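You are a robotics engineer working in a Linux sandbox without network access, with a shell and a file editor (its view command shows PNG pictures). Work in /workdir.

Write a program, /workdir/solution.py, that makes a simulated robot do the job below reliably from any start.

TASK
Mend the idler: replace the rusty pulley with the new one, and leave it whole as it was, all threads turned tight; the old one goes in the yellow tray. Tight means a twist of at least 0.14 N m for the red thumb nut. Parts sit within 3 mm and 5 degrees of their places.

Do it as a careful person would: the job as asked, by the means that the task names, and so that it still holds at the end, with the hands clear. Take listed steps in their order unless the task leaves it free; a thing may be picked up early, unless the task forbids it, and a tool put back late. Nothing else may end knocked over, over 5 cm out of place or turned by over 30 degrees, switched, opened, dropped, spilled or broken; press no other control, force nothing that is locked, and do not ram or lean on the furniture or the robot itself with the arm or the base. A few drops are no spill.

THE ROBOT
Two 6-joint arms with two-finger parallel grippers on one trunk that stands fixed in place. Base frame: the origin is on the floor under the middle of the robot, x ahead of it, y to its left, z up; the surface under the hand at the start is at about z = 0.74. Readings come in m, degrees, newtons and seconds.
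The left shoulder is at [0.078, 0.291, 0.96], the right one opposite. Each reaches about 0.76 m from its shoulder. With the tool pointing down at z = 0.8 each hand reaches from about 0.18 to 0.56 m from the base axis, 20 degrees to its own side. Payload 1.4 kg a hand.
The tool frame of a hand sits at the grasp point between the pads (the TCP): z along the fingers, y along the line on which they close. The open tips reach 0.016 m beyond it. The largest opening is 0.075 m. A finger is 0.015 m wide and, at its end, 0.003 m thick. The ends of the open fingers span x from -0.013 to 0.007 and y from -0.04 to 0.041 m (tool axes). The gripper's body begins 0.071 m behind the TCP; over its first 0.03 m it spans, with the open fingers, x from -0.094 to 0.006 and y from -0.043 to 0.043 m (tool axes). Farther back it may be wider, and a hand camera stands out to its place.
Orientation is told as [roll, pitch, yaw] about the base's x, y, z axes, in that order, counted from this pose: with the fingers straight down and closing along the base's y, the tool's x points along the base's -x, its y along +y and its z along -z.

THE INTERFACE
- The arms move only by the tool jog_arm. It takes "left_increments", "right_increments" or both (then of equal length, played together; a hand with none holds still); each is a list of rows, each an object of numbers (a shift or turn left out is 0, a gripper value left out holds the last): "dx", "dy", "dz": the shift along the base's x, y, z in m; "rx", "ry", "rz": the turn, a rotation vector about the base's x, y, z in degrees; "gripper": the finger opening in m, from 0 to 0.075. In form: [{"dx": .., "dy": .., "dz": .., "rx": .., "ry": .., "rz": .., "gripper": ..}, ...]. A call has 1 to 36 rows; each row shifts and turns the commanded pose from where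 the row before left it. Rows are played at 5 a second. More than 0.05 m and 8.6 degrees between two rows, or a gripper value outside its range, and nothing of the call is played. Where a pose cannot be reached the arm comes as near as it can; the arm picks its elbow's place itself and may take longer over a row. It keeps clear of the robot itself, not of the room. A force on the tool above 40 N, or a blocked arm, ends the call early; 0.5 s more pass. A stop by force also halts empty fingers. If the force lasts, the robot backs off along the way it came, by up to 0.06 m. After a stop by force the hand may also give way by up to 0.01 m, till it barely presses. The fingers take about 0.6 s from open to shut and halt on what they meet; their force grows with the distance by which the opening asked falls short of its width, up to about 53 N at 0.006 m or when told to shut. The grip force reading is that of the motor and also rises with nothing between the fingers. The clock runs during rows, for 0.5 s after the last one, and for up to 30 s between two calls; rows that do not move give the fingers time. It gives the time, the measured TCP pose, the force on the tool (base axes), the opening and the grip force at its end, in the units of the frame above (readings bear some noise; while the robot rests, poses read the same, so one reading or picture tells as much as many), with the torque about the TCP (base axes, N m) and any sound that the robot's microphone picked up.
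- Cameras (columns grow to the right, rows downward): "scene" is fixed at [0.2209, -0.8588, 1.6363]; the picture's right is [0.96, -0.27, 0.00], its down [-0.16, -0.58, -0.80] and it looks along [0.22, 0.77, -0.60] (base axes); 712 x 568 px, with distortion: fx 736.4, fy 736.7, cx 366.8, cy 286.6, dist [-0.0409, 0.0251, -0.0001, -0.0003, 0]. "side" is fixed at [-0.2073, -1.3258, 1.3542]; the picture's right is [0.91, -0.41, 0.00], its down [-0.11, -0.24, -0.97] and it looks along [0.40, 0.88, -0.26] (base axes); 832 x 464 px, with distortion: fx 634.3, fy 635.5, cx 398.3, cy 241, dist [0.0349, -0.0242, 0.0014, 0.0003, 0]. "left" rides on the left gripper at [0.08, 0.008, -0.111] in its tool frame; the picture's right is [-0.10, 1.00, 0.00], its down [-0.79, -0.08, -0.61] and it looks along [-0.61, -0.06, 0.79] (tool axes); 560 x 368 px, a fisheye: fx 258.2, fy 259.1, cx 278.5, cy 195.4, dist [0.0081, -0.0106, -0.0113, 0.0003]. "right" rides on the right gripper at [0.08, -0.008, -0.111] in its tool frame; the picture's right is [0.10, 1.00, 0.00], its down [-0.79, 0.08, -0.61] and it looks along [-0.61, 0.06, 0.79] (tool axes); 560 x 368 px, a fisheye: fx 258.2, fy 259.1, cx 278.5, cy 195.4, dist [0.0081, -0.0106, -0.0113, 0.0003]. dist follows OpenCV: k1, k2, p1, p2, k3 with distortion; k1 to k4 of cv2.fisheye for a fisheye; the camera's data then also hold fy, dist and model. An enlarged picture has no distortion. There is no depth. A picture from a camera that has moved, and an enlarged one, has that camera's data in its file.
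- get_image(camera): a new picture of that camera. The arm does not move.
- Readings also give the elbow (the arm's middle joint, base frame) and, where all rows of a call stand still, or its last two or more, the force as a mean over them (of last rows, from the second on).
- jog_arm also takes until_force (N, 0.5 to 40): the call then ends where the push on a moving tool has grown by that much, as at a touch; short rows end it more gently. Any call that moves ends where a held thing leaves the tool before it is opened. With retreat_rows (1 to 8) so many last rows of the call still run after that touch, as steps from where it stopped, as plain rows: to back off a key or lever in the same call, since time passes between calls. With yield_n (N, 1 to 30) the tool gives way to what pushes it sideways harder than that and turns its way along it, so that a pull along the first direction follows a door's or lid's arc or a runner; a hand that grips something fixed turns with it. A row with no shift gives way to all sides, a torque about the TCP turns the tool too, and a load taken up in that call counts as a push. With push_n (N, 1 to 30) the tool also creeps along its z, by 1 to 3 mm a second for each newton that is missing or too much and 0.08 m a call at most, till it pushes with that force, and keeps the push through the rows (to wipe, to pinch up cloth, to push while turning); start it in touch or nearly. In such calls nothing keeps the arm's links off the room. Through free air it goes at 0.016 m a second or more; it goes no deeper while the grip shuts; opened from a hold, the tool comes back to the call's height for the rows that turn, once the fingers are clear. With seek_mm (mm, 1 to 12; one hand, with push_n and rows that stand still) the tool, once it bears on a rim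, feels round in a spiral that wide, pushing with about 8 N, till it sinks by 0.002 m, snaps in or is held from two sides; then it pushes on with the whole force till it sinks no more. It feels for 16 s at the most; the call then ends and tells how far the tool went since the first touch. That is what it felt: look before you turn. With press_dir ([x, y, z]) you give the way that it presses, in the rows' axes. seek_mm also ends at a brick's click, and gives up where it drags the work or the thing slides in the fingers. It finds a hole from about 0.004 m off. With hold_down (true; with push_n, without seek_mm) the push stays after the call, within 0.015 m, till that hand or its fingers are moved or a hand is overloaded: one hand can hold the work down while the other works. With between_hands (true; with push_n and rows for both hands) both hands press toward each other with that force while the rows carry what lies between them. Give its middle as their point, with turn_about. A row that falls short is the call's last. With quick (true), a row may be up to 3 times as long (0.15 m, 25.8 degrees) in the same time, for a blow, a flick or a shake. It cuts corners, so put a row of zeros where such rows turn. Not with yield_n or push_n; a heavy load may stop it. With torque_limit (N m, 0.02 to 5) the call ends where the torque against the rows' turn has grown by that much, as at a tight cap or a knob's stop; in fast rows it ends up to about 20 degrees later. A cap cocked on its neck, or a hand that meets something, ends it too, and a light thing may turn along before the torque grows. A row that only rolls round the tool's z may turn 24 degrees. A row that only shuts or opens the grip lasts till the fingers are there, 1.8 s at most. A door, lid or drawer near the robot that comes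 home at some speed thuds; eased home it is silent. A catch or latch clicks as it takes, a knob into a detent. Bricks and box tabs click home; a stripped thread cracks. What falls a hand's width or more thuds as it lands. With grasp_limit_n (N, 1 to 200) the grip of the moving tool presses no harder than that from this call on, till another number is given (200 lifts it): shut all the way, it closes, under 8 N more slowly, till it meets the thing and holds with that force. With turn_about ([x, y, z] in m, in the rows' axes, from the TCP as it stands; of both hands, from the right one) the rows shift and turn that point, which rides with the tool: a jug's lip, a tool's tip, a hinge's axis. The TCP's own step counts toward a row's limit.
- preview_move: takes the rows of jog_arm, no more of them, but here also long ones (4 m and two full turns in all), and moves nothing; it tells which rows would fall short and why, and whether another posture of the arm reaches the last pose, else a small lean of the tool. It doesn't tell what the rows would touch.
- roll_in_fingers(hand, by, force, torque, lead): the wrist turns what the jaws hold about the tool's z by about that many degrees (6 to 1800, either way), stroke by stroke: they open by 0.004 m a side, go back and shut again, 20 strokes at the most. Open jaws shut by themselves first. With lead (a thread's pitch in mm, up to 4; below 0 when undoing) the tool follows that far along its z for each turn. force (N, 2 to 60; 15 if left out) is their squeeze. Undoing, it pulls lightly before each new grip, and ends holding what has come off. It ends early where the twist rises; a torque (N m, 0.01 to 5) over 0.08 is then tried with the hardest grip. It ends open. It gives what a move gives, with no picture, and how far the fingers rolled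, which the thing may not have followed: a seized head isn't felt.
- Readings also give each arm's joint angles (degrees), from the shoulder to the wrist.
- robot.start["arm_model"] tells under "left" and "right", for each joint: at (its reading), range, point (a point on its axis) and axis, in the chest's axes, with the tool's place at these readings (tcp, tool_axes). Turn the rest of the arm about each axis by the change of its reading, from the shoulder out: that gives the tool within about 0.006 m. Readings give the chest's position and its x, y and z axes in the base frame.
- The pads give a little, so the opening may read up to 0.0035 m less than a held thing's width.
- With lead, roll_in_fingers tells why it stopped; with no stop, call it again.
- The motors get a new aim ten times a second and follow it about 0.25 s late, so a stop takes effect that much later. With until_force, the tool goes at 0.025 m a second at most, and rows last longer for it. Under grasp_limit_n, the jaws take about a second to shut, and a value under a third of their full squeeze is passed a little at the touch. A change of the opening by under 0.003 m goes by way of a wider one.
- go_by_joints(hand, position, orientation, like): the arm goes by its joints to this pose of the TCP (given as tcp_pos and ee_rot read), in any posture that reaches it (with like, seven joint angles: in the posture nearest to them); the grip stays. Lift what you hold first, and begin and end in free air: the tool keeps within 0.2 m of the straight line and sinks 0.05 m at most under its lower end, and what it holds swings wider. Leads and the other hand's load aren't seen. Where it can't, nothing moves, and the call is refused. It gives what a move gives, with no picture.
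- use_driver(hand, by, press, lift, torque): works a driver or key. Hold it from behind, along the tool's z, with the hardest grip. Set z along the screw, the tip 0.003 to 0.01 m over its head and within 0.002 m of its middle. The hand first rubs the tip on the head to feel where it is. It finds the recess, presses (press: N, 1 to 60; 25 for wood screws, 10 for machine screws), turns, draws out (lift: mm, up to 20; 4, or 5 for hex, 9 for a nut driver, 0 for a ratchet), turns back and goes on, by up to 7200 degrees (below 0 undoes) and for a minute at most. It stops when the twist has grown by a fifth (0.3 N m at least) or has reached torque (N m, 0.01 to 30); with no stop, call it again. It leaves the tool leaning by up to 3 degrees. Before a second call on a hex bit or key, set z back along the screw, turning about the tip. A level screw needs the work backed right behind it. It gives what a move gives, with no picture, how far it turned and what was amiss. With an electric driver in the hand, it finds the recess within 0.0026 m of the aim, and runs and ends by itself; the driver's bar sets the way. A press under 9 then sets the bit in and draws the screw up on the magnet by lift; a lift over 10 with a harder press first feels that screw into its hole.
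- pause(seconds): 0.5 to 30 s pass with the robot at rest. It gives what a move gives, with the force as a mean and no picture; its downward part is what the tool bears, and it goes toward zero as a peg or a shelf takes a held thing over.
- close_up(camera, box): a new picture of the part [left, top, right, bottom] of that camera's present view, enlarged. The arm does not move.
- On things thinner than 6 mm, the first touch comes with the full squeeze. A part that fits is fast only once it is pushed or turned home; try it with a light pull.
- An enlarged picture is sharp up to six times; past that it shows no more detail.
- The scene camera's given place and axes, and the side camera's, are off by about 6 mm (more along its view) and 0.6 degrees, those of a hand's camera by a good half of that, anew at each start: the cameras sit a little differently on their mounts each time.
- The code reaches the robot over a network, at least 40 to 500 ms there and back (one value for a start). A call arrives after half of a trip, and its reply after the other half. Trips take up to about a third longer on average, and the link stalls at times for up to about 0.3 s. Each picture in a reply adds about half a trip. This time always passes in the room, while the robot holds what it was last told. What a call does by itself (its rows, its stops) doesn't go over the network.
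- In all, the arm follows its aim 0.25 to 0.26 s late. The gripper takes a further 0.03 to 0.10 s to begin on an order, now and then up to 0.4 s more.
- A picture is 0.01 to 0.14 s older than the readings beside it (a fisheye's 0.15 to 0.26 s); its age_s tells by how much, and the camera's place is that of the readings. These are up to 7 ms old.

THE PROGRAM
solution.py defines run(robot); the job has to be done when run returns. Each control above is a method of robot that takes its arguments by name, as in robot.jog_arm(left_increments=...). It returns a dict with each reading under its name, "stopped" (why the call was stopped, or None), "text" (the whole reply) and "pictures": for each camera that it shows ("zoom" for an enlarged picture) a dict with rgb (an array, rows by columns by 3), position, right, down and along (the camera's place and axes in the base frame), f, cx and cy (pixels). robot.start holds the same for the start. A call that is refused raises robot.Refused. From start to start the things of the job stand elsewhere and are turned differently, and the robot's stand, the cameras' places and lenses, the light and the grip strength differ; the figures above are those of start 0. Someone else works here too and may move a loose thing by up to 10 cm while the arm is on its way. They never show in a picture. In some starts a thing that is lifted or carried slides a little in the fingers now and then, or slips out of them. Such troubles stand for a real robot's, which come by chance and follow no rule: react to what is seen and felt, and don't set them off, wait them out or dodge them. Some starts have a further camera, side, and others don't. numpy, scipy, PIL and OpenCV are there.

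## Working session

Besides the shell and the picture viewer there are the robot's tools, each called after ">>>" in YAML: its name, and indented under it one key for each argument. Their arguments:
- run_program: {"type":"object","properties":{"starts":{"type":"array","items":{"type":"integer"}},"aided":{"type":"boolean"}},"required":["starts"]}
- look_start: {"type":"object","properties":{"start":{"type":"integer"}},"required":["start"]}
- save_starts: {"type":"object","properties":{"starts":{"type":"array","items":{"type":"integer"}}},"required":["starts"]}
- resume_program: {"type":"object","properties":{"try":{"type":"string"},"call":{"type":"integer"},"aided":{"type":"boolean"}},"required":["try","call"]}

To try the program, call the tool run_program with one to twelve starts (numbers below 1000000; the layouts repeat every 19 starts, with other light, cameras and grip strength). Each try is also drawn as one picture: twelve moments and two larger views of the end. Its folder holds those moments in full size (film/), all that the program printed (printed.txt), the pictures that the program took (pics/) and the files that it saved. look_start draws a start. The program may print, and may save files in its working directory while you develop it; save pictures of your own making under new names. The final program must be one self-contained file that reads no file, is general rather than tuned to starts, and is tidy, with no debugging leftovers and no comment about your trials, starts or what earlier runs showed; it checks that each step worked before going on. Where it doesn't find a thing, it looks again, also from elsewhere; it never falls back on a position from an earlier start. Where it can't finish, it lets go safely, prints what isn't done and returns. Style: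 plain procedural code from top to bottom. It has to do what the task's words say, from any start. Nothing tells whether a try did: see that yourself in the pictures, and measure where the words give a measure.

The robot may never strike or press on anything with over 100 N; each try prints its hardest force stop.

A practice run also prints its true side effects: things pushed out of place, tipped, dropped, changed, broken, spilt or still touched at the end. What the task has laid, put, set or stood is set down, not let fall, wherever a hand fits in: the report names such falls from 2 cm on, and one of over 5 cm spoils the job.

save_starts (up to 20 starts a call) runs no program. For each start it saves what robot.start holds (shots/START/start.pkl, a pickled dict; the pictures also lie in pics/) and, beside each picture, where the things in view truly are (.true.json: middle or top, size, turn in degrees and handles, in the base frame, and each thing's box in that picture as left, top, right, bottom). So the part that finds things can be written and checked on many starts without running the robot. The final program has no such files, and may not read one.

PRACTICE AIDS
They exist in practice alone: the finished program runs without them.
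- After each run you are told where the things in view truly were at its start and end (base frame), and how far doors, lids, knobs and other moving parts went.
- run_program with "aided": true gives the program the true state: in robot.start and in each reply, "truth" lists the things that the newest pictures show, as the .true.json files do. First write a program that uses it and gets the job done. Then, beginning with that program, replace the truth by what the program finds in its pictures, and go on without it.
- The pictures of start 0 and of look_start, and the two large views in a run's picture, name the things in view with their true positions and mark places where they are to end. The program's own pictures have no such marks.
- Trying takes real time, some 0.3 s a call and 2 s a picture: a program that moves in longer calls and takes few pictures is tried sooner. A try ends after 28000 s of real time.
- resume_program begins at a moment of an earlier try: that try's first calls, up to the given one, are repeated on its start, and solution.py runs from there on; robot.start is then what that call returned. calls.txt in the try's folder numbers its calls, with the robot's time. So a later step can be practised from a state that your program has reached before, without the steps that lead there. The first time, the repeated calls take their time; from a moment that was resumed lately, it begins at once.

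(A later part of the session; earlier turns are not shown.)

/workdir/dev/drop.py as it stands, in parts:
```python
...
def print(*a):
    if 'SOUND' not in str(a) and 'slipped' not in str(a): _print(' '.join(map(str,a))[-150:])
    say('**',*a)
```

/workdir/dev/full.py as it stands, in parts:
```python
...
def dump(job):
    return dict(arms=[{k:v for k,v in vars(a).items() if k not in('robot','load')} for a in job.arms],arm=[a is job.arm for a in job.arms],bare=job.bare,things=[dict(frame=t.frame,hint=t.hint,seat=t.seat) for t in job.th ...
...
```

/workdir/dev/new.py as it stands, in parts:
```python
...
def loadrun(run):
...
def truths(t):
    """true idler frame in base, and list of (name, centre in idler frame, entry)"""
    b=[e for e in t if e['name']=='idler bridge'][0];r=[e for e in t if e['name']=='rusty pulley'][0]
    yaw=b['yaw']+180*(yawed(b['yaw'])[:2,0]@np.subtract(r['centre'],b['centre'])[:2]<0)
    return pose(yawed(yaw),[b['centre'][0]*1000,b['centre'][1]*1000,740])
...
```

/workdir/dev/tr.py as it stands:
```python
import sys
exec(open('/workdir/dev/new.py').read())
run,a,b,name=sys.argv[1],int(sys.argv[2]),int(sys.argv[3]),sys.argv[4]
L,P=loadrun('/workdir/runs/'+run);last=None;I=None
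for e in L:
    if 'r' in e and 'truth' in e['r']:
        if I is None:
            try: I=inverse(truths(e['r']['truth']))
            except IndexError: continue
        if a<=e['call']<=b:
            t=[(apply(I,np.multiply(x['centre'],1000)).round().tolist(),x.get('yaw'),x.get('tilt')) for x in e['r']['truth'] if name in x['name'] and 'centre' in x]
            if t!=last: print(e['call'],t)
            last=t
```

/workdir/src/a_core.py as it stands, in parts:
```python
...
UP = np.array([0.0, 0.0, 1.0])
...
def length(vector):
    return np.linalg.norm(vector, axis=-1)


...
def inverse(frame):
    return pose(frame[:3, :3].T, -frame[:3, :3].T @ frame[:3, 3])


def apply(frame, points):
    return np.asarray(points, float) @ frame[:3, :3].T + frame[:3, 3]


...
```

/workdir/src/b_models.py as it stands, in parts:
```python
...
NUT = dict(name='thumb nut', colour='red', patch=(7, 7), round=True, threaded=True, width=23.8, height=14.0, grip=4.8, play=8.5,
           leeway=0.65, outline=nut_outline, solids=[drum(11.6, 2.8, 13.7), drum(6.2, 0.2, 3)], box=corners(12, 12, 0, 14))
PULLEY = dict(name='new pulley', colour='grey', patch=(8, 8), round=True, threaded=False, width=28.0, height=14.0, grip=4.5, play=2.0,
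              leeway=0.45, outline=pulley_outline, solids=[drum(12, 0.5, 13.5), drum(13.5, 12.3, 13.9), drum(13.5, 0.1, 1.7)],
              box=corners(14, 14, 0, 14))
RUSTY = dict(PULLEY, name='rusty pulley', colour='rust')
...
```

```bash
cd /workdir; cat dev/full.py dev/drop.py dev/mk.sh dev/lg.sh dev/wrap.py; for r in 60 61 63 68; do echo == $r; grep -n "DROP\|LANDED" runs/021_start$r/dev.txt; done
```

```text
DEV=open('dev.txt','w',buffering=1);J=[None];_print=print
def say(*a):
    r=J[0].robot if J[0] else None
    t=[e['r']['time_s'] for e in LOG[-40:] if 'time_s' in e.get('r',{})]
    _print('c%d t%.0f'%(r.n if r else 0,t[-1] if t else 0),*a,file=DEV)
def print(*a): _print(' '.join(map(str,a))[-400:]);say('**',*a)
def brief(x):
    if isinstance(x,SimpleNamespace): return getattr(x,'name',getattr(x,'side',''))
    if isinstance(x,np.ndarray) and x.shape==(4,4): return '<%s y%.0f l%.1f>'%(x[:3,3].round(1),heading(x[:,0]),lean(x))
    if isinstance(x,(float,np.floating)): return '%.2f'%x
    if isinstance(x,(tuple,list)): return ' '.join(brief(y) for y in x[:4])
    return str(x)
def trace(name,before=False,after=True,args=None):
    f=globals()[name]
    def g(*a,**k):
        s=' '.join(brief(x) for i,x in enumerate(a) if args is None or i in args)
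        if before: say('>',name,s)
        r=f(*a,**k)
        if after: say(' ',name,s,'=',brief(r))
        return r
    globals()[name]=g
_new_job=new_job
def new_job(robot): J[0]=_new_job(robot);return J[0]
_match=match_shape
def match_shape(picture,shape,guesses,within,spread,screens=(),*a,**k):
    T,q=_match(picture,shape,guesses,within,spread,screens,*a,**k);name=getattr(shape,'name','idler' if shape.solids else 'fingers')
    arm=J[0].arm
    note('match',id=picture.get('id'),name=name,T=T,q=q,screens=screens,guess=guesses[0],cam=camera(arm),held=arm.load is shape,mount=arm.mount)
    say('    fit',name,'p%s q%.2f'%(picture.get('id'),q),'off',(inverse(guesses[0])@T)[:3,3].round(1),turn_vector((inverse(guesses[0])@T)[:3,:3]).round(1));return T,q
_survey=survey
def survey(job,arm,thing):
    r=_survey(job,arm,thing);note('survey',id=NP[0],name=thing.name,cam=camera(arm),tint=arm.table_tint,tints=r.astype('f2'),bare=np.packbits(job.bare));return r
_slide=slide
def slide(arm,*a,**k):
    r=_slide(arm,*a,**k);say('  slide',a,k,'came %.1f'%r,'z %.1f'%((tool_pose(arm)@arm.grasp)[2,3]),'F',reading(arm,'ft_force'),'w %.1f'%opening(arm));return r
_persist=persist
def persist(job,name,action,arguments):
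    say('=====',name)
    pickle.dump((name,job.robot.n,dump(job)),open('state%02d.pkl'%len([e for e in LOG if e['kind']=='step']),'wb'));note('step',name=name,call=job.robot.n)
    return _persist(job,name,action,arguments)
def dump(job):
    return dict(arms=[{k:v for k,v in vars(a).items() if k not in('robot','load')} for a in job.arms],arm=[a is job.arm for a in job.arms],bare=job.bare,things=[dict(frame=t.frame,hint=t.hint,seat=t.seat) for t in job.things])
for n in ('pick_up','put_on','set_down','spin','tighten','locate','line_up'): trace(n,True,n in('tighten',),(1,2))
for n in ('nut_height','plan','likely_places','whereabouts'): trace(n,args=(1,2) if n!='likely_places' else (1,))
trace('choose_spot',args=(2,));trace('twist_at',args=(2,));trace('see_part',args=(2,))
run=guarded(run)

# practice only: lets parts fall on purpose, to exercise the recovery
RNG=np.random.default_rng();P_ROW=0.005;NDROP=[0]
_play=play
def truth_line(arm,name):
    t=arm.robot.get_image(camera='scene').get('truth',[])+arm.robot.get_image(camera=arm.side).get('truth',[])
    key={'thumb nut':'red thumb nut','new pulley':'pulley','bridge':'idler bridge'}.get(name,name)
    return sorted({(*apply(arm.base,np.multiply(e['centre'],1000)).round().tolist(),e.get('tilt')) for e in t if e['name']==key})
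def play(arm,steps,**o):
    poses=[k for k,s in enumerate(steps) if not isinstance(s,dict)]
    if arm.load and not o and NDROP[0]<9:
        for k in poses:
            f=steps[k]@arm.grasp
            if f[2,3]>(STUD_TOP+2 if length(f[:2,3])<60 else 25) and RNG.random()<P_ROW*3:
                NDROP[0]+=1;tip=RNG.choice([0,0,-30,20,-15]);name=arm.load.name
                if f[2,3]<STUD_TOP+15 and length(f[:2,3])<60: tip=0
                say('DROP',name,f[:3,3].round(),'tip',tip)
                try: _play(arm,list(steps[:k+1])+[steps[k]@pose(turn([0,tip,0])),grip(arm.load.width+8),REST,REST,steps[k],grip(0)]+list(steps[k+1:])+[REST,REST])
                finally: say('LANDED',name,truth_line(arm,name))
                return
    return _play(arm,steps,**o)
def screw_down(job,nut): pass
def print(*a):
    if 'SOUND' not in str(a) and 'slipped' not in str(a): _print(' '.join(map(str,a))[-150:])
    say('**',*a)
#!/bin/bash
cd /workdir; cat src/[a-y]_*.py dev/wrap.py "$@" > solution.py; python3 -c "import ast;ast.parse(open('solution.py').read())"
#!/bin/bash
# lg.sh run from to
grep -v "twist_at\|whereabouts" /workdir/runs/$1/dev.txt | awk -v a=$2 -v b=$3 '{c=substr($1,2)+0; if(c>=a&&c<=b)print}' | grep -v "${4:-fit idler}" | sed 's/  */ /g; s/np.float64//g' | cut -c1-${5:-125}
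import pickle,time,os,traceback
np.set_printoptions(suppress=True,linewidth=200,precision=2)
LOG=[];NP=[0]
class Proxy:
    def __init__(s,robot): s._r=robot;s.start=robot.start;s.Refused=robot.Refused;s.n=0;s.leant=0
    def __getattr__(s,name):
        def call(**kw):
            r=getattr(s._r,name)(**kw);s.n+=1
            e=dict(kind=name,call=s.n,kw=kw,r={k:v for k,v in r.items() if k!='pictures'})
            for c,p in r.get('pictures',{}).items():
                NP[0]+=1;p['id']=NP[0];cv2.imwrite('p%03d.png'%NP[0],p['rgb'][...,::-1]);e['p']={k:v for k,v in p.items() if k!='rgb'}
            LOG.append(e)
            if r.get('stopped'): print('  [call %d t%.0f] STOP'%(s.n,r['time_s']),r['stopped'][:90])
            for l in r.get('text','').split('\n'):
                if 'out of reach' in l or ('leant' in l and s.leant<2): print('  [call %d]'%s.n,l[-110:]);s.leant+='leant' in l
            for k,v in r.items():
                if v and ('sound' in k or 'heard' in k): print('  [call %d t%.0f] SOUND'%(s.n,r.get('time_s',0)),v)
            return r
        return call
def note(kind,**kw): LOG.append(dict(kind=kind,**kw))
def show(a,t=''):
    e=read_pose(a);print(t,'c%d t%.0f'%(a.robot.n,a.reply['time_s']),'lag',(e-a.command)[:3,3].round(1),turn_vector(e[:3,:3]@a.command[:3,:3].T).round(1),'F',reading(a,'ft_force'),'T',reading(a,'wrist_torque'),'w %.1f'%opening(a),reading(a,'gripper_force'))
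def guarded(f):
    def run(robot):
        t=time.process_time()
        try: f(Proxy(robot))
        except Exception: print(traceback.format_exc())
        finally: pickle.dump(LOG,open('log.pkl','wb'));print('cpu %.0f s, pics %d'%(time.process_time()-t,NP[0]))
    return run
== 60
97:c185 t350 DROP rusty pulley [198.  30. 114.] tip 0
99:c188 t355 LANDED rusty pulley [(200.0, 48.0, 11.0, 0)]
171:c264 t454 DROP bridge [  0.  -1. 104.] tip 0
172:c267 t459 LANDED bridge [(-53.0, -88.0, 4.0, 0)]
245:c335 t559 DROP thumb nut [ 32.   1. 107.] tip 0
246:c338 t563 LANDED thumb nut [(-70.0, 100.0, 6.0, 0), (31.0, 10.0, 96.0, 0)]
270:c356 t586 DROP thumb nut [-29.   1. 105.] tip 0
272:c359 t590 LANDED thumb nut [(18.0, 132.0, 5.0, 180), (30.0, 9.0, 95.0, 0)]
338:c411 t679 DROP thumb nut [-128.   79.  114.] tip 0
340:c414 t688 LANDED thumb nut [(-81.0, 50.0, 6.0, 180), (30.0, 8.0, 96.0, 0)]
424:c488 t828 DROP thumb nut [-27.   2. 107.] tip 0
425:c491 t832 LANDED thumb nut [(13.0, 200.0, 6.0, 180), (30.0, 8.0, 96.0, 0)]
447:c504 t851 DROP thumb nut [-11. 155. 130.] tip -15
449:c507 t859 LANDED thumb nut [(30.0, 8.0, 96.0, 0), (42.0, 156.0, 6.0, 0)]
473:c525 t885 DROP thumb nut [-30.  -1. 103.] tip 0
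474:c528 t890 LANDED thumb nut [(-67.0, 116.0, 6.0, 180), (30.0, 8.0, 96.0, 0)]
500:c547 t924 DROP thumb nut [-112.   69.  129.] tip 0
502:c550 t934 LANDED thumb nut [(-112.0, 78.0, 11.0, 90), (30.0, 8.0, 96.0, 0)]
== 61
33:c70 t164 DROP thumb nut [ 30.   0. 127.] tip -30
35:c73 t171 LANDED thumb nut [(-46.0, -251.0, 11.0, 90), (-29.0, -15.0, 89.0, 0)]
== 63
54:c132 t279 DROP thumb nut [-75.  90.  60.] tip -15
55:c135 t284 LANDED thumb nut [(-101.0, 49.0, 6.0, 180), (5.0, 85.0, 6.0, 0)]
74:c145 t300 DROP thumb nut [-84.  90. 129.] tip -30
76:c148 t308 LANDED thumb nut [(-85.0, 92.0, 11.0, 90), (5.0, 85.0, 6.0, 0)]
127:c189 t371 DROP bridge [ -0.  -0. 102.] tip 0
128:c192 t374 LANDED bridge [(1.0, 1.0, 78.0, 0)]
147:c212 t401 DROP bridge [-168.   72.   29.] tip -30
148:c215 t406 LANDED bridge [(-177.0, 67.0, 3.0, 0)]
236:c303 t518 DROP bridge [  0.   0. 104.] tip 0
237:c306 t523 LANDED bridge [(37.0, 105.0, 12.0, 12)]
262:c324 t548 DROP bridge [ -0.  -0. 104.] tip 0
263:c327 t553 LANDED bridge [(102.0, 194.0, 4.0, 180)]
== 68
53:c129 t281 DROP thumb nut [-75.  43. 121.] tip 20
55:c132 t288 LANDED thumb nut [(-134.0, 70.0, 7.0, 180), (94.0, 97.0, 7.0, 0)]
110:c165 t344 DROP bridge [-80.  39. 122.] tip 20
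111:c168 t351 LANDED bridge [(-213.0, 16.0, 4.0, 180)]
204:c265 t491 DROP thumb nut [ 30.  -0. 117.] tip -15
206:c268 t497 LANDED thumb nut [(-66.0, 201.0, 10.0, 90), (539.0, -315.0, 10.0, 90)]
```

```bash
cd /workdir; dev/lg.sh 021_start60 540 900 | head -90; echo; python3 dev/tr.py 021_start60 545 700 'red thumb nut' | head -40
```

```text
c541 t910 > set_down right table
c541 t910 choose_spot thumb nut = 2.83 <[-114. 66. -0.] y0 l0.0>
c544 t916 fit thumb nut p164 q0.78 off [2. 1.4 1.4] [ 3.1 -2.5 -0. ]
c544 t916 choose_spot thumb nut = 2.67 <[-114. 66. -0.] y0 l0.0>
c547 t924 fit thumb nut p166 q0.82 off [-0. -0.1 -0.1] [ 3.2 -2.5 -0. ]
c547 t924 choose_spot thumb nut = 2.83 <[-114. 66. -0.] y0 l0.0>
c547 t924 DROP thumb nut [-112. 69. 129.] tip 0
c548 t934 ** [call 548 t934] SOUND thud
c550 t934 LANDED thumb nut [(-112.0, 78.0, 11.0, 90), (30.0, 8.0, 96.0, 0)]
c550 t934 ** screw the second nut tight: it slipped out of the fingers
c550 t934 ** Stopped: the step failed again and again. Not done: screw the second nut tight, see that the rusty pulley is in 
c552 t939 ** cpu 78 s, pics 168

545 [([30.0, 0.0, 97.0], -66.0, 0), ([-112.0, 65.0, 125.0], 31.0, 102)]
548 [([30.0, 0.0, 97.0], -66.0, 0), ([-113.0, 68.0, 12.0], 2.0, 90)]
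```

```bash
cd /workdir; dev/lg.sh 021_start63 130 215 | head -90; echo ....; dev/lg.sh 021_start63 320 400 | head -40
```

```text
c132 t279 fit thumb nut p20 q0.98 off [-0.8 -1.1 -0.8] [ 2.9 2.3 -0. ]
c132 t279 choose_spot thumb nut = 0.08 <[-75. 90. -0.] y0 l0.0>
c132 t279 DROP thumb nut [-75. 90. 60.] tip -15
c135 t284 LANDED thumb nut [(-101.0, 49.0, 6.0, 180), (5.0, 85.0, 6.0, 0)]
c135 t284 ** take the second nut off: it slipped out of the fingers
c136 t286 > locate thumb nut
c138 t288 likely_places thumb nut = <[-99. 51. -0.] y0 l0.0>
c139 t288 fit thumb nut p24 q0.80 off [-3.9 -4.1 -5.3] [0. 0.4 0. ]
c139 t288 fit thumb nut p24 q0.86 off [-3.3 3.7 1.9] [1.4 0.5 0. ]
c139 t288 fit thumb nut p24 q0.55 off [-0.1 0.1 7.8] [ 3.2 72. 119. ]
c139 t288 see_part thumb nut = <[-102.3 47.3 12.1] y-0 l178.5>
c139 t288 plan thumb nut table = left <[-1.6 -0. 6.8] y90 l44.0> table
c139 t288 > pick_up left thumb nut
c141 t293 fit thumb nut p25 q0.72 off [-0.6 -2.8 -1. ] [ 0.4 0.3 -0. ]
c141 t293 fit thumb nut p25 q0.78 off [-1.4 2. -2.2] [-0.1 0.4 -0. ]
c141 t293 fit thumb nut p25 q0.46 off [-6.4 -2.6 10.9] [ 38.3 143.3 36.8]
c141 t293 see_part thumb nut = <[-101.8 51.4 15. ] y-0 l179.5>
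c145 t300 > set_down left table
c145 t300 choose_spot thumb nut = 2.68 <[-63. 102. -0.] y0 l0.0>
c145 t300 DROP thumb nut [-84. 90. 129.] tip -30
c146 t308 ** [call 146 t308] SOUND thud
c148 t308 LANDED thumb nut [(-85.0, 92.0, 11.0, 90), (5.0, 85.0, 6.0, 0)]
c148 t308 ** take the second nut off: it slipped out of the fingers
c149 t310 > locate thumb nut
c151 t315 likely_places thumb nut = <[-84. 90. -0.] y180 l0.0>
c152 t315 fit thumb nut p29 q0.42 off [ 1.2 -1.5 0.1] [-1.6 0.5 -0. ]
c152 t315 fit thumb nut p29 q0.34 off [ 2. -0.6 -0.7] [-2.5 0.3 0. ]
c152 t315 fit thumb nut p29 q0.43 off [-3.8 -5.4 3.8] [ -1.1 70. 121.7]
c152 t315 see_part thumb nut = None
c154 t319 likely_places thumb nut = <[-84. 90. -0.] y180 l0.0>
c155 t319 fit thumb nut p31 q0.39 off [ 3.6 0.5 -4.9] [-0.5 -1.3 -0. ]
c155 t319 fit thumb nut p31 q0.36 off [ 0.1 1.2 -1.5] [-2.9 2.4 -0.1]
c155 t319 fit thumb nut p31 q0.53 off [-3. -2.3 2.1] [ 0.7 60.4 103.5]
c155 t319 see_part thumb nut = None
c157 t322 likely_places thumb nut = <[-87. 90. -0.] y180 l0.0>
c158 t322 fit thumb nut p33 q0.40 off [-2.5 -3.2 2.5] [-0.3 -1.9 0. ]
c158 t322 fit thumb nut p33 q0.37 off [-2.7 2.3 -3.5] [-1.3 2.9 -0. ]
c158 t322 fit thumb nut p33 q0.72 off [2.8 2.4 1.4] [ -3.1 -8. -17.6]
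c158 t322 see_part thumb nut = <[-84.2 94.9 3.3] y-19 l26.6>
c160 t326 likely_places thumb nut = <[-87. 90. -0.] y180 l0.0>
c161 t326 fit thumb nut p35 q0.47 off [ 0.5 -0.5 -0.2] [-0.8 -1.2 -0. ]
c161 t326 fit thumb nut p35 q0.44 off [ 0.7 -0.7 -1.1] [-1.8 0.4 0. ]
c161 t326 fit thumb nut p35 q0.89 off [-3.9 -4.4 11.9] [ 20. 133.1 76.6]
c161 t326 see_part thumb nut = <[-90.9 83.7 9. ] y151 l90.2>
c161 t326 plan thumb nut table = left <[-3.6 -0. 14.8] y-90 l133.8> table
c161 t326 > pick_up left thumb nut
c163 t331 fit thumb nut p36 q0.94 off [-0.2 0.7 2. ] [0.3 0. 0. ]
c163 t331 fit thumb nut p36 q0.57 off [-0.3 -0.4 -4.4] [ 2.4 0.1 -0. ]
c163 t331 fit thumb nut p36 q0.94 off [-2.2 -3.5 9.9] [ 19.9 133.5 76.3]
c163 t331 see_part thumb nut = <[-88.2 87.4 12.8] y151 l90.5>
c167 t338 > set_down left table
c167 t338 choose_spot thumb nut = 2.28 <[-39. 132. -0.] y0 l0.0>
c170 t343 fit thumb nut p38 q0.75 off [-0.2 -0.9 1.7] [-14.2 -1.4 0.1]
c170 t343 choose_spot thumb nut = 2.75 <[-39. 132. -0.] y0 l0.0>
c176 t352 slide (-25, 2.5) {} came -3.5 z 6.7 F [ 1.6 -4.5 -0.9] w 22.7
c179 t355 fit thumb nut p39 q0.92 off [-0.5 1.9 -2.8] [0.4 0.6 0. ]
c179 t355 fit thumb nut p39 q0.50 off [-0.2 -1.6 3.5] [ 1.8 -2.3 -0. ]
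c179 t355 fit thumb nut p39 q0.41 off [-3.2 -1.4 -5.5] [-0.8 9.4 17.4]
c179 t355 see_part thumb nut = <[-39.6 132.7 3.9] y66 l1.2>
c179 t355 ===== take the bridge off
c179 t355 plan bridge table = left <[ 4.7 0. 18.3] y-0 l158.0> table
c179 t355 > pick_up left bridge
c182 t361 fit bridge p41 q0.90 off [ 0. -0.1 -0.7] [-0.7 -0. -0.1]
c182 t361 see_part bridge = <[ 0. -0.1 73.3] y-0 l0.7>
c189 t371 DROP bridge [ -0. -0. 102.] tip 0
c192 t374 LANDED bridge [(1.0, 1.0, 78.0, 0)]
c192 t374 ** take the bridge off: it slipped out of the fingers
c193 t376 > locate bridge
c196 t379 fit bridge p45 q0.82 off [-0.1 -0.6 -1.1] [-0.1 0.5 -0.7]
c196 t379 see_part bridge = <[-0.1 -0.6 72.9] y-1 l0.5>
c196 t379 plan bridge table = left <[ 4.7 0. 18.3] y-0 l158.0> table
c196 t379 > pick_up left bridge
c199 t383 fit bridge p47 q0.90 off [ 0. -0.2 -1. ] [-0.4 -0. -0.2]
c199 t383 see_part bridge = <[ 0. -0.2 73. ] y-0 l0.4>
c207 t394 slide ((27.5), 5.5) {'give': 5} came 28.0 z 102.0 F [-0.3 -0.4 -1.5] w 16.6
c208 t395 > set_down left table
c208 t395 choose_spot bridge = 0.12 <[-168. 72. -0.] y0 l0.0>
c211 t398 fit bridge p49 q0.94 off [-0.7 1.3 -0.7] [-0.4 -3.6 0.1]
c211 t398 choose_spot bridge = 0.13 <[-168. 72. -0.] y0 l0.0>
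c212 t401 DROP bridge [-168. 72. 29.] tip -30
c215 t406 LANDED bridge [(-177.0, 67.0, 3.0, 0)]
c215 t406 ** take the bridge off: it slipped out of the fingers
....
c322 t545 > put_on left
c324 t548 fit bridge p89 q0.85 off [-1.2 0.6 -2. ] [-0.9 -3.4 0.1]
c324 t548 > line_up left <[ 4.4 -0.2 120.5] y0 l158.3>
c324 t548 DROP bridge [ -0. -0. 104.] tip 0
c327 t553 LANDED bridge [(102.0, 194.0, 4.0, 180)]
c327 t553 ** put the bridge on: it slipped out of the fingers
c328 t554 > locate bridge
c331 t558 fit bridge p93 q0.28 off [ 2. -3.9 -9.7] [ 0.9 2.8 -1.4]
c331 t558 see_part bridge = None
c333 t560 likely_places bridge = 
c335 t562 likely_places bridge = 
c337 t565 likely_places bridge = <[102. 192. 0.] y-84 l0.0>
c338 t565 fit bridge p97 q0.80 off [-1.3 -0.4 -3. ] [-1.1 0.4 -2.6]
c338 t565 fit bridge p97 q0.67 off [ 2.6 -0.4 -7.8] [ 2. -21.7 22.8]
c338 t565 see_part bridge = <[101.4 193.2 -3. ] y-87 l1.2>
c338 t565 plan bridge idler = None None None
c338 t565 ** put the bridge on: no hand gets at it
c338 t565 > locate bridge
c340 t569 likely_places bridge = <[105. 198. 0.] y-90 l0.0>
c341 t569 fit bridge p99 q0.81 off [ 3.3 -2.3 -3.9] [3. 0.3 3.3]
c341 t569 fit bridge p99 q0.82 off [ 5.2 -0.7 -3.5] [ 1.2 -6.9 27.5]
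c341 t569 see_part bridge = <[102.7 194.7 -3.9] y-87 l3.0>
c341 t569 plan bridge idler = None None None
c341 t569 ** put the bridge on: no hand gets at it
c341 t569 > locate bridge
c343 t573 likely_places bridge = <[105. 195. 0.] y-84 l0.0>
c344 t573 fit bridge p101 q0.92 off [-0.7 -1.9 -4.6] [ 2.9 -0. -2.5]
c344 t573 fit bridge p101 q0.88 off [ 1.6 -2.1 -4.8] [ 1.7 -8.2 22. ]
c344 t573 see_part bridge = <[103. 195.5 -4.6] y-86 l2.9>
c344 t573 plan bridge idler = None None None
c344 t573 ** put the bridge on: no hand gets at it
c344 t573 > locate bridge
c346 t577 likely_places bridge = 
c348 t580 likely_places bridge = 
c350 t583 likely_places bridge = 
c352 t586 likely_places bridge = 
c354 t589 likely_places bridge = 
c356 t592 likely_places bridge = <[102. 198. 0.] y-90 l0.0>
c357 t592 fit bridge p108 q0.77 off [ 2.9 -0.6 -3.6] [0.2 0.8 3.3]
c357 t592 fit bridge p108 q0.58 off [-0.8 0.4 4.4] [ 0.2 -2.5 26.3]
```

```bash
cd /workdir; dev/lg.sh 021_start68 128 165 | head -60; python3 dev/tr.py 021_start68 128 290 'red thumb nut' | head -60
```

```text
c128 t279 slide ((12.277777777777771), 5.5) {'give': 5} came 9.9 z 99.1 F [ 2.1 1.1 -1.3] w 22.7
c129 t281 > set_down right table
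c129 t281 choose_spot thumb nut = 0.15 <[-117. 90. -0.] y0 l0.0>
c129 t281 DROP thumb nut [-75. 43. 121.] tip 20
c130 t288 ** [call 130 t288] SOUND thud
c132 t288 LANDED thumb nut [(-134.0, 70.0, 7.0, 180), (94.0, 97.0, 7.0, 0)]
c132 t288 ** take the second nut off: it slipped out of the fingers
c133 t290 > locate thumb nut
c135 t292 likely_places thumb nut = <[-135. 81. -0.] y0 l0.0> <[ 84. 108. 0.] y0 l0.0>
c136 t292 fit thumb nut p22 q0.81 off [ 0.7 -2.9 -6. ] [-0.4 0. -0. ]
c136 t292 fit thumb nut p22 q0.89 off [1. 3.8 5.3] [ 1.3 -0.4 0. ]
c136 t292 fit thumb nut p22 q0.64 off [-1.8 8.9 13.5] [ -1. -79.8 -139.1]
c136 t292 see_part thumb nut = <[-134. 77.2 8.7] y0 l178.6>
c136 t292 plan thumb nut table = right <[-1.6 0. 6.8] y90 l44.0> table
c136 t292 > pick_up right thumb nut
c138 t298 fit thumb nut p23 q0.71 off [ 0.4 -1.6 1.2] [ 0.5 -0.4 -0. ]
c138 t298 fit thumb nut p23 q0.80 off [ 0.9 0.5 -4.5] [-0.2 0.2 0. ]
c138 t298 fit thumb nut p23 q0.54 off [ 7.3 -12.3 2. ] [ 13.3 -100. -99.3]
c138 t298 see_part thumb nut = <[-134.6 81.6 12.8] y0 l179.3>
c142 t305 > set_down right table
c142 t305 choose_spot thumb nut = 1.42 <[-117. 138. -0.] y0 l0.0>
c145 t310 fit thumb nut p25 q0.89 off [-0.1 1.7 -0.2] [ 4.6 -2.2 -0. ]
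c145 t310 choose_spot thumb nut = 1.43 <[-117. 138. -0.] y0 l0.0>
c146 t313 ** take the second nut off: it slipped out of the fingers
c147 t314 > locate thumb nut
c149 t318 likely_places thumb nut = <[-66. 207. -0.] y0 l0.0> <[ 87. 111. 0.] y0 l0.0>
c150 t318 fit thumb nut p27 q0.49 off [ 1. 2. -9.8] [ 1.1 -1.3 -0. ]
c150 t318 fit thumb nut p27 q0.46 off [ 2. -2.7 3.7] [ 1.2 -0.9 0. ]
c150 t318 fit thumb nut p27 q0.44 off [ 7.7 -3.3 -8.5] [ -1. -29.3 -52.3]
c150 t318 see_part thumb nut = None
c151 t318 fit thumb nut p28 q0.96 off [ 9.2 -5.2 -4.6] [-0.3 -0.5 -0. ]
c151 t318 fit thumb nut p28 q0.89 off [9.1 5.2 2.1] [ 0.8 -1.4 0. ]
c151 t318 fit thumb nut p28 q0.51 off [ 9.4 -9.3 1.8] [ 1.9 -61.7 -102.6]
c151 t318 see_part thumb nut = <[ 96.1 105.8 11.9] y0 l178.4>
c151 t318 plan thumb nut table = right <[-1.6 0. 6.8] y-90 l44.0> table
c151 t318 > pick_up right thumb nut
c153 t326 fit thumb nut p29 q0.53 off [-0.3 2. -4.6] [ 0.5 -0.1 -0. ]
c153 t326 fit thumb nut p29 q0.86 off [ 0.2 -2.6 1.7] [-0.1 -0.3 -0. ]
c153 t326 fit thumb nut p29 q0.48 off [-1. -4.1 3.4] [27.6 28.1 28.8]
c153 t326 see_part thumb nut = <[ 94.1 104.5 1.7] y0 l0.3>
c153 t326 ** take the second nut off: the hand does not fit there
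c153 t326 ===== take the bridge off
c153 t326 plan bridge table = right <[ 4.7 0. 18.3] y180 l158.0> table
c153 t326 > pick_up right bridge
c156 t331 fit bridge p31 q0.89 off [ 0.2 -0.1 -0.8] [-0.2 -0. -0. ]
c156 t331 see_part bridge = <[ 0.2 -0.1 73.2] y-0 l0.2>
c164 t343 slide ((27.5), 5.5) {'give': 5} came 25.4 z 99.4 F [ 0.7 0.5 -1.1] w 17.0
c165 t344 > set_down right table
c165 t344 choose_spot bridge = 0.01 <[-147. 90. -0.] y0 l0.0>
c165 t344 DROP bridge [-80. 39. 122.] tip 20
128 [([95.0, 104.0, 7.0], -62.0, 0), ([-31.0, 1.0, 107.0], -16.0, 0)]
129 [([95.0, 104.0, 7.0], -62.0, 0), ([-31.0, 1.0, 133.0], -16.0, 0)]
130 [([95.0, 104.0, 7.0], -62.0, 0), ([-133.0, 77.0, 7.0], -6.0, 180)]
141 [([95.0, 104.0, 7.0], -62.0, 0), ([-135.0, 77.0, 7.0], -7.0, 179)]
142 [([95.0, 104.0, 7.0], -62.0, 0), ([-135.0, 77.0, 32.0], -7.0, 179)]
143 [([95.0, 104.0, 7.0], -62.0, 0), ([-118.0, 133.0, 122.0], -87.0, 103)]
146 [([95.0, 104.0, 7.0], -62.0, 0), ([-93.0, 194.0, 12.0], 170.0, 49)]
147 [([95.0, 104.0, 7.0], -62.0, 0), ([-66.0, 206.0, 12.0], -86.0, 90)]
265 [([95.0, 105.0, 29.0], -62.0, 0), ([-66.0, 206.0, 12.0], -86.0, 90)]
266 [([540.0, -308.0, 12.0], 31.0, 90), ([-66.0, 206.0, 12.0], -86.0, 90)]
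286 [([540.0, -308.0, 12.0], 31.0, 90), ([-65.0, 206.0, 12.0], -86.0, 90)]
287 [([540.0, -308.0, 12.0], 31.0, 90), ([-65.0, 206.0, 35.0], -86.0, 90)]
288 [([540.0, -308.0, 12.0], 31.0, 90), ([145.0, 146.0, 117.0], 72.0, 69)]
```

```bash
cd /workdir; for r in 57 59 62 69; do echo == $r; grep  "DROP\|LANDED\|\*\*" runs/021_start$r/dev.txt | grep -v "slipped\|SOUND" | cut -c1-130; done
```

```text
== 57
c67 t164 DROP thumb nut [ 57.  53. 119.] tip 20
c70 t171 LANDED thumb nut [(-20.0, -14.0, 90.0, 0), (67.0, 100.0, 7.0, 180)]
c80 t193 DROP thumb nut [ 89.  72. 126.] tip -30
c83 t201 LANDED thumb nut [(-20.0, -14.0, 90.0, 0), (145.0, 62.0, 7.0, 0)]
c214 t481 DROP new pulley [ 34.  -2. 110.] tip -30
c217 t488 LANDED new pulley [(-19.0, -15.0, 53.0, 0), (46.0, -93.0, 7.0, 0)]
c269 t571 DROP bridge [-0. -0. 97.] tip 0
c272 t577 LANDED bridge [(12.0, -15.0, 78.0, 0)]
c278 t590 ** screw the first nut tight: it is not where it should be
c334 t684 ** The idler is mended.
c335 t688 ** cpu 36 s, pics 87
== 59
c134 t282 DROP thumb nut [-18. 108. 110.] tip -30
c137 t289 LANDED thumb nut [(23.0, 57.0, 7.0, 180), (78.0, 74.0, 7.0, 0)]
c195 t378 DROP bridge [-119.   94.  120.] tip 0
c198 t383 LANDED bridge [(-111.0, 78.0, 3.0, 0)]
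c217 t412 DROP rusty pulley [103.  15. 121.] tip 0
c220 t417 LANDED rusty pulley [(134.0, 45.0, 5.0, 180)]
c249 t463 DROP new pulley [-29.  44. 117.] tip 0
c252 t468 LANDED new pulley [(-41.0, 128.0, 12.0, 90), (-24.0, -14.0, 51.0, 0)]
c294 t523 **   [call 294] ached as far as the arm can: row 9 (row 9: the arm would meet the other arm; short by 0.005 m and 6.0 de
c294 t523 ** put the new pulley on: the arm did not get there (out of reach)
c318 t553 DROP new pulley [28. -1. 97.] tip 0
c321 t557 LANDED new pulley [(-24.0, -14.0, 51.0, 0), (36.0, -15.0, 65.0, 0)]
c387 t640 DROP thumb nut [-30.   0. 117.] tip 0
c390 t645 LANDED thumb nut [(-48.0, -82.0, 5.0, 0), (37.0, -11.0, 95.0, 0)]
c441 t716 ** The idler is mended.
c442 t720 ** cpu 59 s, pics 133
== 62
c135 t280 DROP thumb nut [-61.  63. 118.] tip -15
c138 t286 LANDED thumb nut [(-52.0, 38.0, 7.0, 0), (70.0, 72.0, 7.0, 0)]
c209 t383 DROP new pulley [ 32.  -1. 103.] tip 0
c212 t388 LANDED new pulley [(-29.0, -16.0, 52.0, 0), (31.0, -16.0, 66.0, 0)]
c313 t507 ** The idler is mended.
c314 t511 ** cpu 32 s, pics 82
== 69
c133 t287 DROP thumb nut [-75.  90.  85.] tip 0
c136 t291 LANDED thumb nut [(-73.0, 96.0, 6.0, 0), (71.0, 95.0, 6.0, 0)]
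c156 t321 DROP bridge [-168.   72.   29.] tip 0
c159 t325 LANDED bridge [(-165.0, 76.0, 4.0, 0)]
c202 t388 DROP new pulley [ 29.  -0. 102.] tip 0
c205 t393 LANDED new pulley [(-26.0, 5.0, 52.0, 0), (34.0, 5.0, 66.0, 0)]
c216 t410 ** put the bridge on: the fingers did not close on it
c227 t428 DROP bridge [  2.   1. 107.] tip 0
c230 t433 LANDED bridge [(7.0, 97.0, 3.0, 180)]
c261 t482 ** put the bridge on: it sits too far askew in the fingers
c282 t512 DROP bridge [136. 161. 116.] tip 0
c285 t518 LANDED bridge [(135.0, 176.0, 4.0, 180)]
c309 t559 DROP bridge [  3.   2. 110.] tip 20
c312 t564 LANDED bridge [(-15.0, 106.0, 4.0, 180)]
c400 t677 ** The idler is mended.
c401 t681 ** cpu 50 s, pics 118
```

```bash
cd /workdir; python3 dev/calls.py 021_start68 139 147 v | cut -c1-260 | head -70; cat dev/sl.py; cat dev/calls.py
```

```text
139 r 4 [ -3.  -1. -32.   0.   0.   0.] -> [ 392.3 -184.6  771.7] [-2.2, -45.6, 29.0] F [0.6, -0.3, 1.8] w41.6 J [ 17.  22. 150. -37.  84.  -8.] 
      ["right joints allow a turn about the tool's z of: [130.0, -110.0]"]
140 r 3 [  1.  -1. -10.  -0.   0.  -0.] -> [ 393.4 -186.4  761.9] [-2.2, -45.6, 28.7] F [-0.3, 1.5, 1.0] w41.6 J [ 17.  25. 150. -40.  84.  -8.] 
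      ["right joints allow a turn about the tool's z of: [130.0, -110.0]"]
141 r 2 [0 0 0 0 0 0] -> [ 393.5 -186.2  761.8] [-2.4, -45.5, 28.6] F [-0.2, 0.5, 0.5] w22.1 J [ 17.  25. 150. -40.  84.  -8.] 
      ["right joints allow a turn about the tool's z of: [130.0, -110.0]"]
142 r 4 [-0. -0. 26.  0.  0.  0.] -> [ 393.5 -186.3  786.5] [-2.4, -45.4, 28.6] F [-1.4, -0.8, -1.7] w22.1 J [ 17.  17. 150. -32.  84.  -8.] 
      ["right joints allow a turn about the tool's z of: [130.0, -110.0]"]
143 r 19 [-44.  16.  87.  12.  77. -39.] -> [ 350.4 -170.5  873.6] [5.3, 31.7, -14.0] F [-3.7, 0.1, 0.6] w22.1 J [12. 47. 77. 84. 72. 23.] 
      ["right joints allow a turn about the tool's z of: [90.0, -140.0]"]
146 r 6 [  0.   1. -49.  -0.   2.   1.] -> [ 350.1 -169.5  825.7] [4.2, 34.1, -13.9] F [0.8, -0.8, 1.2] w13.0 J [12. 54. 77. 79. 72. 22.] 
      ["right joints allow a turn about the tool's z of: [90.0, -140.0]"]
147 r 2 [0 0 0 0 0 0] -> [ 349.9 -168.8  825.9] [4.3, 34.1, -13.7] F [-1.9, -1.1, 1.0] w41.6 J [12. 54. 76. 79. 72. 22.] 
      ["right joints allow a turn about the tool's z of: [90.0, -140.0]"]
import sys
exec(open('/workdir/dev/new.py').read())
for run in sorted(glob.glob('/workdir/runs/'+sys.argv[1])):
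    out=[]
    L,P=loadrun(run);n=0
    for e in L:
        n=e.get('call',n)
        if e['kind']=='match' and e['held']:
            d=inverse(e['guess'])@e['T'];a=length(turn_vector(d[:3,:3]));s=length(d[:3,3])
            if a>4 or s>3.5 or e['q']<0.6: out.append('c%d %s q%.2f %.1fmm %.0fdeg'%(n,e['name'][:5],e['q'],s,a))
    print(run[-7:],'; '.join(out))
import sys
exec(open('/workdir/dev/new.py').read())
run,a,b=sys.argv[1],int(sys.argv[2]),int(sys.argv[3])
L,P=loadrun('/workdir/runs/'+run)
for e in L:
    if 'call' in e and 'r' in e and a<=e['call']<=b and e['kind']=='jog_arm':
        r=e['r'];side='left' if 'left_increments' in e['kw'] else 'right';rows=e['kw'][side+'_increments']
        d=np.array([[x.get(k,0) for k in ('dx','dy','dz','rx','ry','rz')] for x in rows]).sum(0)*[1000,1000,1000,1,1,1]
        print(e['call'],side[0],len(rows),d.round(0),'->',(np.array(r[side+'_tcp_pos'])*1000).round(1),r[side+'_ee_rot'],'F',r[side+'_ft_force'],'w%.1f'%(1000*r[side+'_grip_width']),'J',np.delete(r[side+'_joint angles'],2).round(0),(r['stopped'] or '')[:20])
        if len(sys.argv)>4: print('     ',[l for l in r['text'].split('\n') if not l.startswith(('left_','right_','time_s','chest','truth'))])
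```

```bash
cd /workdir; python3 dev/ov.py 021_start68 25 27 28; cat dev/ov.py
```

```text
import sys
exec(open('/workdir/dev/new.py').read())
L,P=loadrun('/workdir/runs/'+sys.argv[1]);ims=[]
S={'thumb nut':NUT,'new pulley':PULLEY,'rusty pulley':RUSTY,'bridge':BRIDGE,'idler':dict(outline=idler_outline,solids=IDLER_SOLIDS)}
for i in map(int,sys.argv[2:]):
    e=max([e for e in L if e['kind']=='match' and e['id']==i],key=lambda e:e['q'])
    im=overlay(P[i],SimpleNamespace(**S[e['name']]),e['T'],e['screens']);cv2.putText(im,'%d %.2f'%(i,e['q']),(5,20),0,.7,(0,255,255),2);ims.append(im)
sheet(ims,min(3,len(ims)))
```

View /workdir/m1.png

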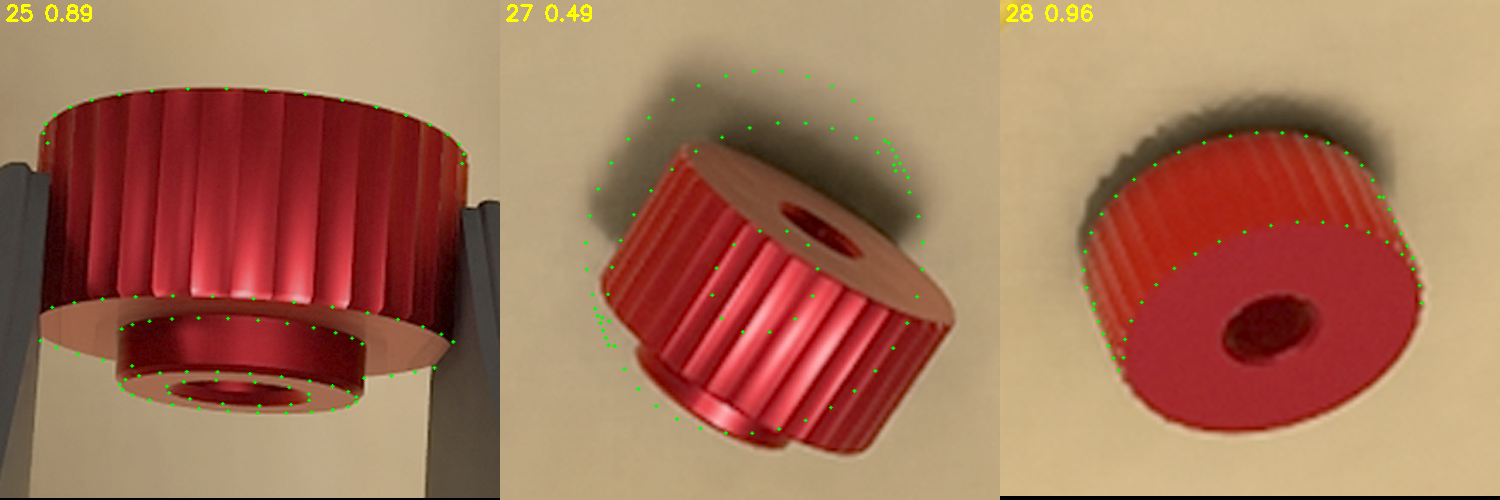

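```bash
cd /workdir; cat dev/new.py dev/ed.py dev/tr.py
```

```text
import glob,pickle,time
for f in sorted(glob.glob('/workdir/src/[a-y]_*.py')): exec(compile(open(f).read(),f,'exec'))
np.set_printoptions(suppress=True,linewidth=200,precision=2)
def mm(T): return pose(T[:3,:3],T[:3,3]*1000)
def overlay(p,shape,T,screens=(),k=2,full=False):
    _,u,_=shown_edges(p,shape,T,list(screens))
    if full or not len(u): lo=np.array([0,0]);hi=np.array(p['rgb'].shape[1::-1])
    else:
        c=(u.min(0)+u.max(0))/2;s=(u.max(0)-u.min(0)).max()/2+20
        lo=np.maximum(c-s,0).astype(int);hi=np.minimum(c+s,560).astype(int)
    k=500/(hi-lo).max()
    im=cv2.resize(p['rgb'][lo[1]:hi[1],lo[0]:hi[0],::-1],None,fx=k,fy=k,interpolation=cv2.INTER_CUBIC)
    im=(255*(im/255)**0.65).astype('u1')
    for a in (u-lo+0.5)*k-0.5: cv2.circle(im,tuple((a*8).astype(int).tolist()),10,(0,255,0),-1,cv2.LINE_AA,3)
    o=np.zeros((500,500,3),'u1');o[:im.shape[0],:im.shape[1]]=im[:500,:500];return o
def sheet(ims,cols,name='/workdir/m1.png',w=None):
    ims=list(ims)+[ims[0]*0]*(-len(ims)%cols)
    o=np.vstack([np.hstack(ims[i:i+cols]) for i in range(0,len(ims),cols)])
    if w: o=cv2.resize(o,None,fx=w/o.shape[1],fy=w/o.shape[1],interpolation=cv2.INTER_AREA)
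    cv2.imwrite(name,o)
def pfit(views,outline,x0,solids,reaches=(6,4,3,2,2),sd=1.0):
    x=np.array(x0,float)
    for reach in reaches:
        A=[];b=[];tot=0
        for p,T,scr in views:
            eye=inverse(T)[:3,3];E=outline(x,eye);ok=~hidden(E[:,:3],eye,solids+placed(scr,inverse(T)))
            u=pixels(p,apply(T,E[:,:3]));d=pixels(p,apply(T,E[:,:3]+.1*E[:,3:]))-u;n=np.stack([d[:,1],-d[:,0]],1)/length(d)[:,None]
            ok&=inside(p,u)
            if not ok.any(): continue
            off,st=nearest_edges(p,u[ok],n[ok],reach);tot+=ok.sum()
            Jx=np.stack([((pixels(p,apply(T,outline(x+1e-4*np.eye(len(x))[k],eye)[:,:3]))-u)*n).sum(1)[ok]/1e-4 for k in range(len(x))],1)
            A.append(Jx[st>4]);b.append(off[st>4])
        A=np.vstack(A);b=np.concatenate(b);d=np.zeros(len(x))
        for sc in np.geomspace(reach,.4,6):
            w=0.3/(sc**2+(b-A@d)**2);H=A.T@(w[:,None]*A)+np.eye(len(x))/sd**2;d=np.linalg.solve(H,A.T@(w*b)-(x-x0)/sd**2)
        x+=d
    print(x.round(2),np.sqrt(np.diag(np.linalg.inv(H))).round(2),round((np.abs(b-A@d)<.8).sum()/tot,2));return x
def loadrun(run):
    run=glob.glob('/workdir/runs/%03d_*'%run)[0] if isinstance(run,int) else run
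    L=pickle.load(open(run+'/log.pkl','rb'));P={}
    class Pics(dict):
        def __missing__(s,i):
            p=dict(P[i]);p['rgb']=cv2.imread(run+'/p%03d.png'%i)[...,::-1].copy();s[i]=p;return p
    for e in L:
        if 'p' in e: P[e['p']['id']]=e['p']
    return L,Pics()
def truths(t):
    """true idler frame in base, and list of (name, centre in idler frame, entry)"""
    b=[e for e in t if e['name']=='idler bridge'][0];r=[e for e in t if e['name']=='rusty pulley'][0]
    yaw=b['yaw']+180*(yawed(b['yaw'])[:2,0]@np.subtract(r['centre'],b['centre'])[:2]<0)
    return pose(yawed(yaw),[b['centre'][0]*1000,b['centre'][1]*1000,740])
def shot(n):
    import json
    s=pickle.load(open('/workdir/shots/%d/start.pkl'%n,'rb'));t=[]
    for f in glob.glob('/workdir/shots/%d/**/*.true.json'%n,recursive=True):
        j=json.load(open(f));t+=[e for e in (j if isinstance(j,list) else j.get('things',j)) if 'centre' in e]
    return s,t
def sub(p,a,b):
    p='/workdir/src/'+p;s=open(p).read();assert s.count(a)==1,(p,a,s.count(a));open(p,'w').write(s.replace(a,b))
def between(p,a,b,new):
    p='/workdir/src/'+p;s=open(p).read();i=s.index(a);j=s.index(b,i) if b else len(s);open(p,'w').write(s[:i]+new+s[j:])
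import sys
exec(open('/workdir/dev/new.py').read())
run,a,b,name=sys.argv[1],int(sys.argv[2]),int(sys.argv[3]),sys.argv[4]
L,P=loadrun('/workdir/runs/'+run);last=None;I=None
for e in L:
    if 'r' in e and 'truth' in e['r']:
        if I is None:
            try: I=inverse(truths(e['r']['truth']))
            except IndexError: continue
        if a<=e['call']<=b:
            t=[(apply(I,np.multiply(x['centre'],1000)).round().tolist(),x.get('yaw'),x.get('tilt')) for x in e['r']['truth'] if name in x['name'] and 'centre' in x]
            if t!=last: print(e['call'],t)
            last=t
```

```bash
cd /workdir; cat > dev/tp.py <<'E'
exec(open('/workdir/dev/new.py').read())
S={'thumb nut':NUT,'new pulley':PULLEY,'rusty pulley':RUSTY}
key={'thumb nut':'red thumb nut','new pulley':'pulley','rusty pulley':'rusty pulley'}
cases=[]
for run in sorted(glob.glob('/workdir/runs/021_*')):
    L,P=loadrun(run);I=None;seen=set();T={}
    for e in L:
        if 'r' in e and 'truth' in e['r']:
            if I is None:
                try: I=inverse(truths(e['r']['truth']))
                except IndexError: continue
            if 'p' in e: T[e['p']['id']]=e['r']['truth']
        if e['kind']=='match' and not e['held'] and e['name'] in S and e['id'] not in seen:
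            seen.add(e['id']);g=e['cam']@e['guess'];m=apply(g,7*UP)
            for x in T.get(e['id'],[]):
                if x['name']==key[e['name']] and length(apply(I,np.multiply(x['centre'],1000))-m)<28 and 20<x.get('tilt',0)<160:
                    cases.append((run[-7:],e,P[e['id']],x['tilt'],m))
print(len(cases))
pickle.dump(cases,open('/workdir/dev/tp.pkl','wb'))
for c in cases: print(c[0],c[1]['id'],c[1]['name'],c[3],c[4].round(),round(c[1]['guess'][2,3]))
E
python3 dev/tp.py
```

```text
43
start59 29 thumb nut 90 [-29. 129.  17.] 183
start59 30 thumb nut 90 [-28. 132.  12.] 163
start59 67 new pulley 90 [-48. 141.   7.] 313
start59 68 new pulley 90 [-48. 143.  14.] 162
start60 99 thumb nut 90 [-74.  87.  16.] 177
start60 100 thumb nut 90 [-70.  86.  17.] 158
start60 102 thumb nut 90 [-72.  87.   7.] 315
start60 104 thumb nut 90 [-72.  84.   7.] 297
start60 105 thumb nut 90 [-72.  86.  12.] 157
start60 119 thumb nut 90 [-73. 104.  16.] 179
start60 120 thumb nut 90 [-69. 102.  17.] 155
start60 122 thumb nut 90 [-69. 102.   7.] 318
start60 124 thumb nut 90 [-69.  99.   7.] 292
start60 125 thumb nut 90 [-70. 101.  12.] 155
start61 18 thumb nut 90 [ -45. -234.    7.] 436
start61 20 thumb nut 90 [ -45. -231.    7.] 505
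start61 22 thumb nut 90 [ -42. -234.    7.] 342
start61 24 thumb nut 90 [ -45. -231.    7.] 465
start61 26 thumb nut 90 [ -45. -231.    7.] 499
start61 28 thumb nut 90 [ -45. -234.    7.] 476
start61 30 thumb nut 90 [ -42. -234.    7.] 402
start61 33 thumb nut 90 [ -45. -231.    7.] 505
start61 36 thumb nut 90 [ -42. -231.    7.] 408
start61 38 thumb nut 90 [ -45. -231.    7.] 405
start61 40 thumb nut 90 [ -45. -234.    7.] 474
start61 42 thumb nut 90 [ -42. -234.    7.] 401
start61 45 thumb nut 90 [ -45. -231.    7.] 505
start61 48 thumb nut 90 [ -42. -231.    7.] 405
start61 50 thumb nut 90 [ -48. -231.    7.] 467
start61 52 thumb nut 90 [ -45. -231.    7.] 472
start61 54 thumb nut 90 [ -42. -234.    7.] 402
start61 56 thumb nut 90 [ -42. -234.    7.] 474
start61 59 thumb nut 90 [ -45. -231.    7.] 505
start61 62 thumb nut 90 [ -42. -231.    7.] 405
start61 64 thumb nut 90 [ -42. -234.    7.] 340
start63 29 thumb nut 90 [-84.  90.   7.] 336
start63 31 thumb nut 90 [-84.  90.   7.] 404
start63 33 thumb nut 90 [-87.  90.   7.] 311
start63 35 thumb nut 90 [-87.  90.   7.] 369
start63 36 thumb nut 90 [-86.  92.  12.] 158
start68 27 thumb nut 90 [-66. 207.   7.] 314
start68 67 thumb nut 90 [-66. 207.   7.] 262
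start68 68 thumb nut 90 [-66. 206.  12.] 182
```

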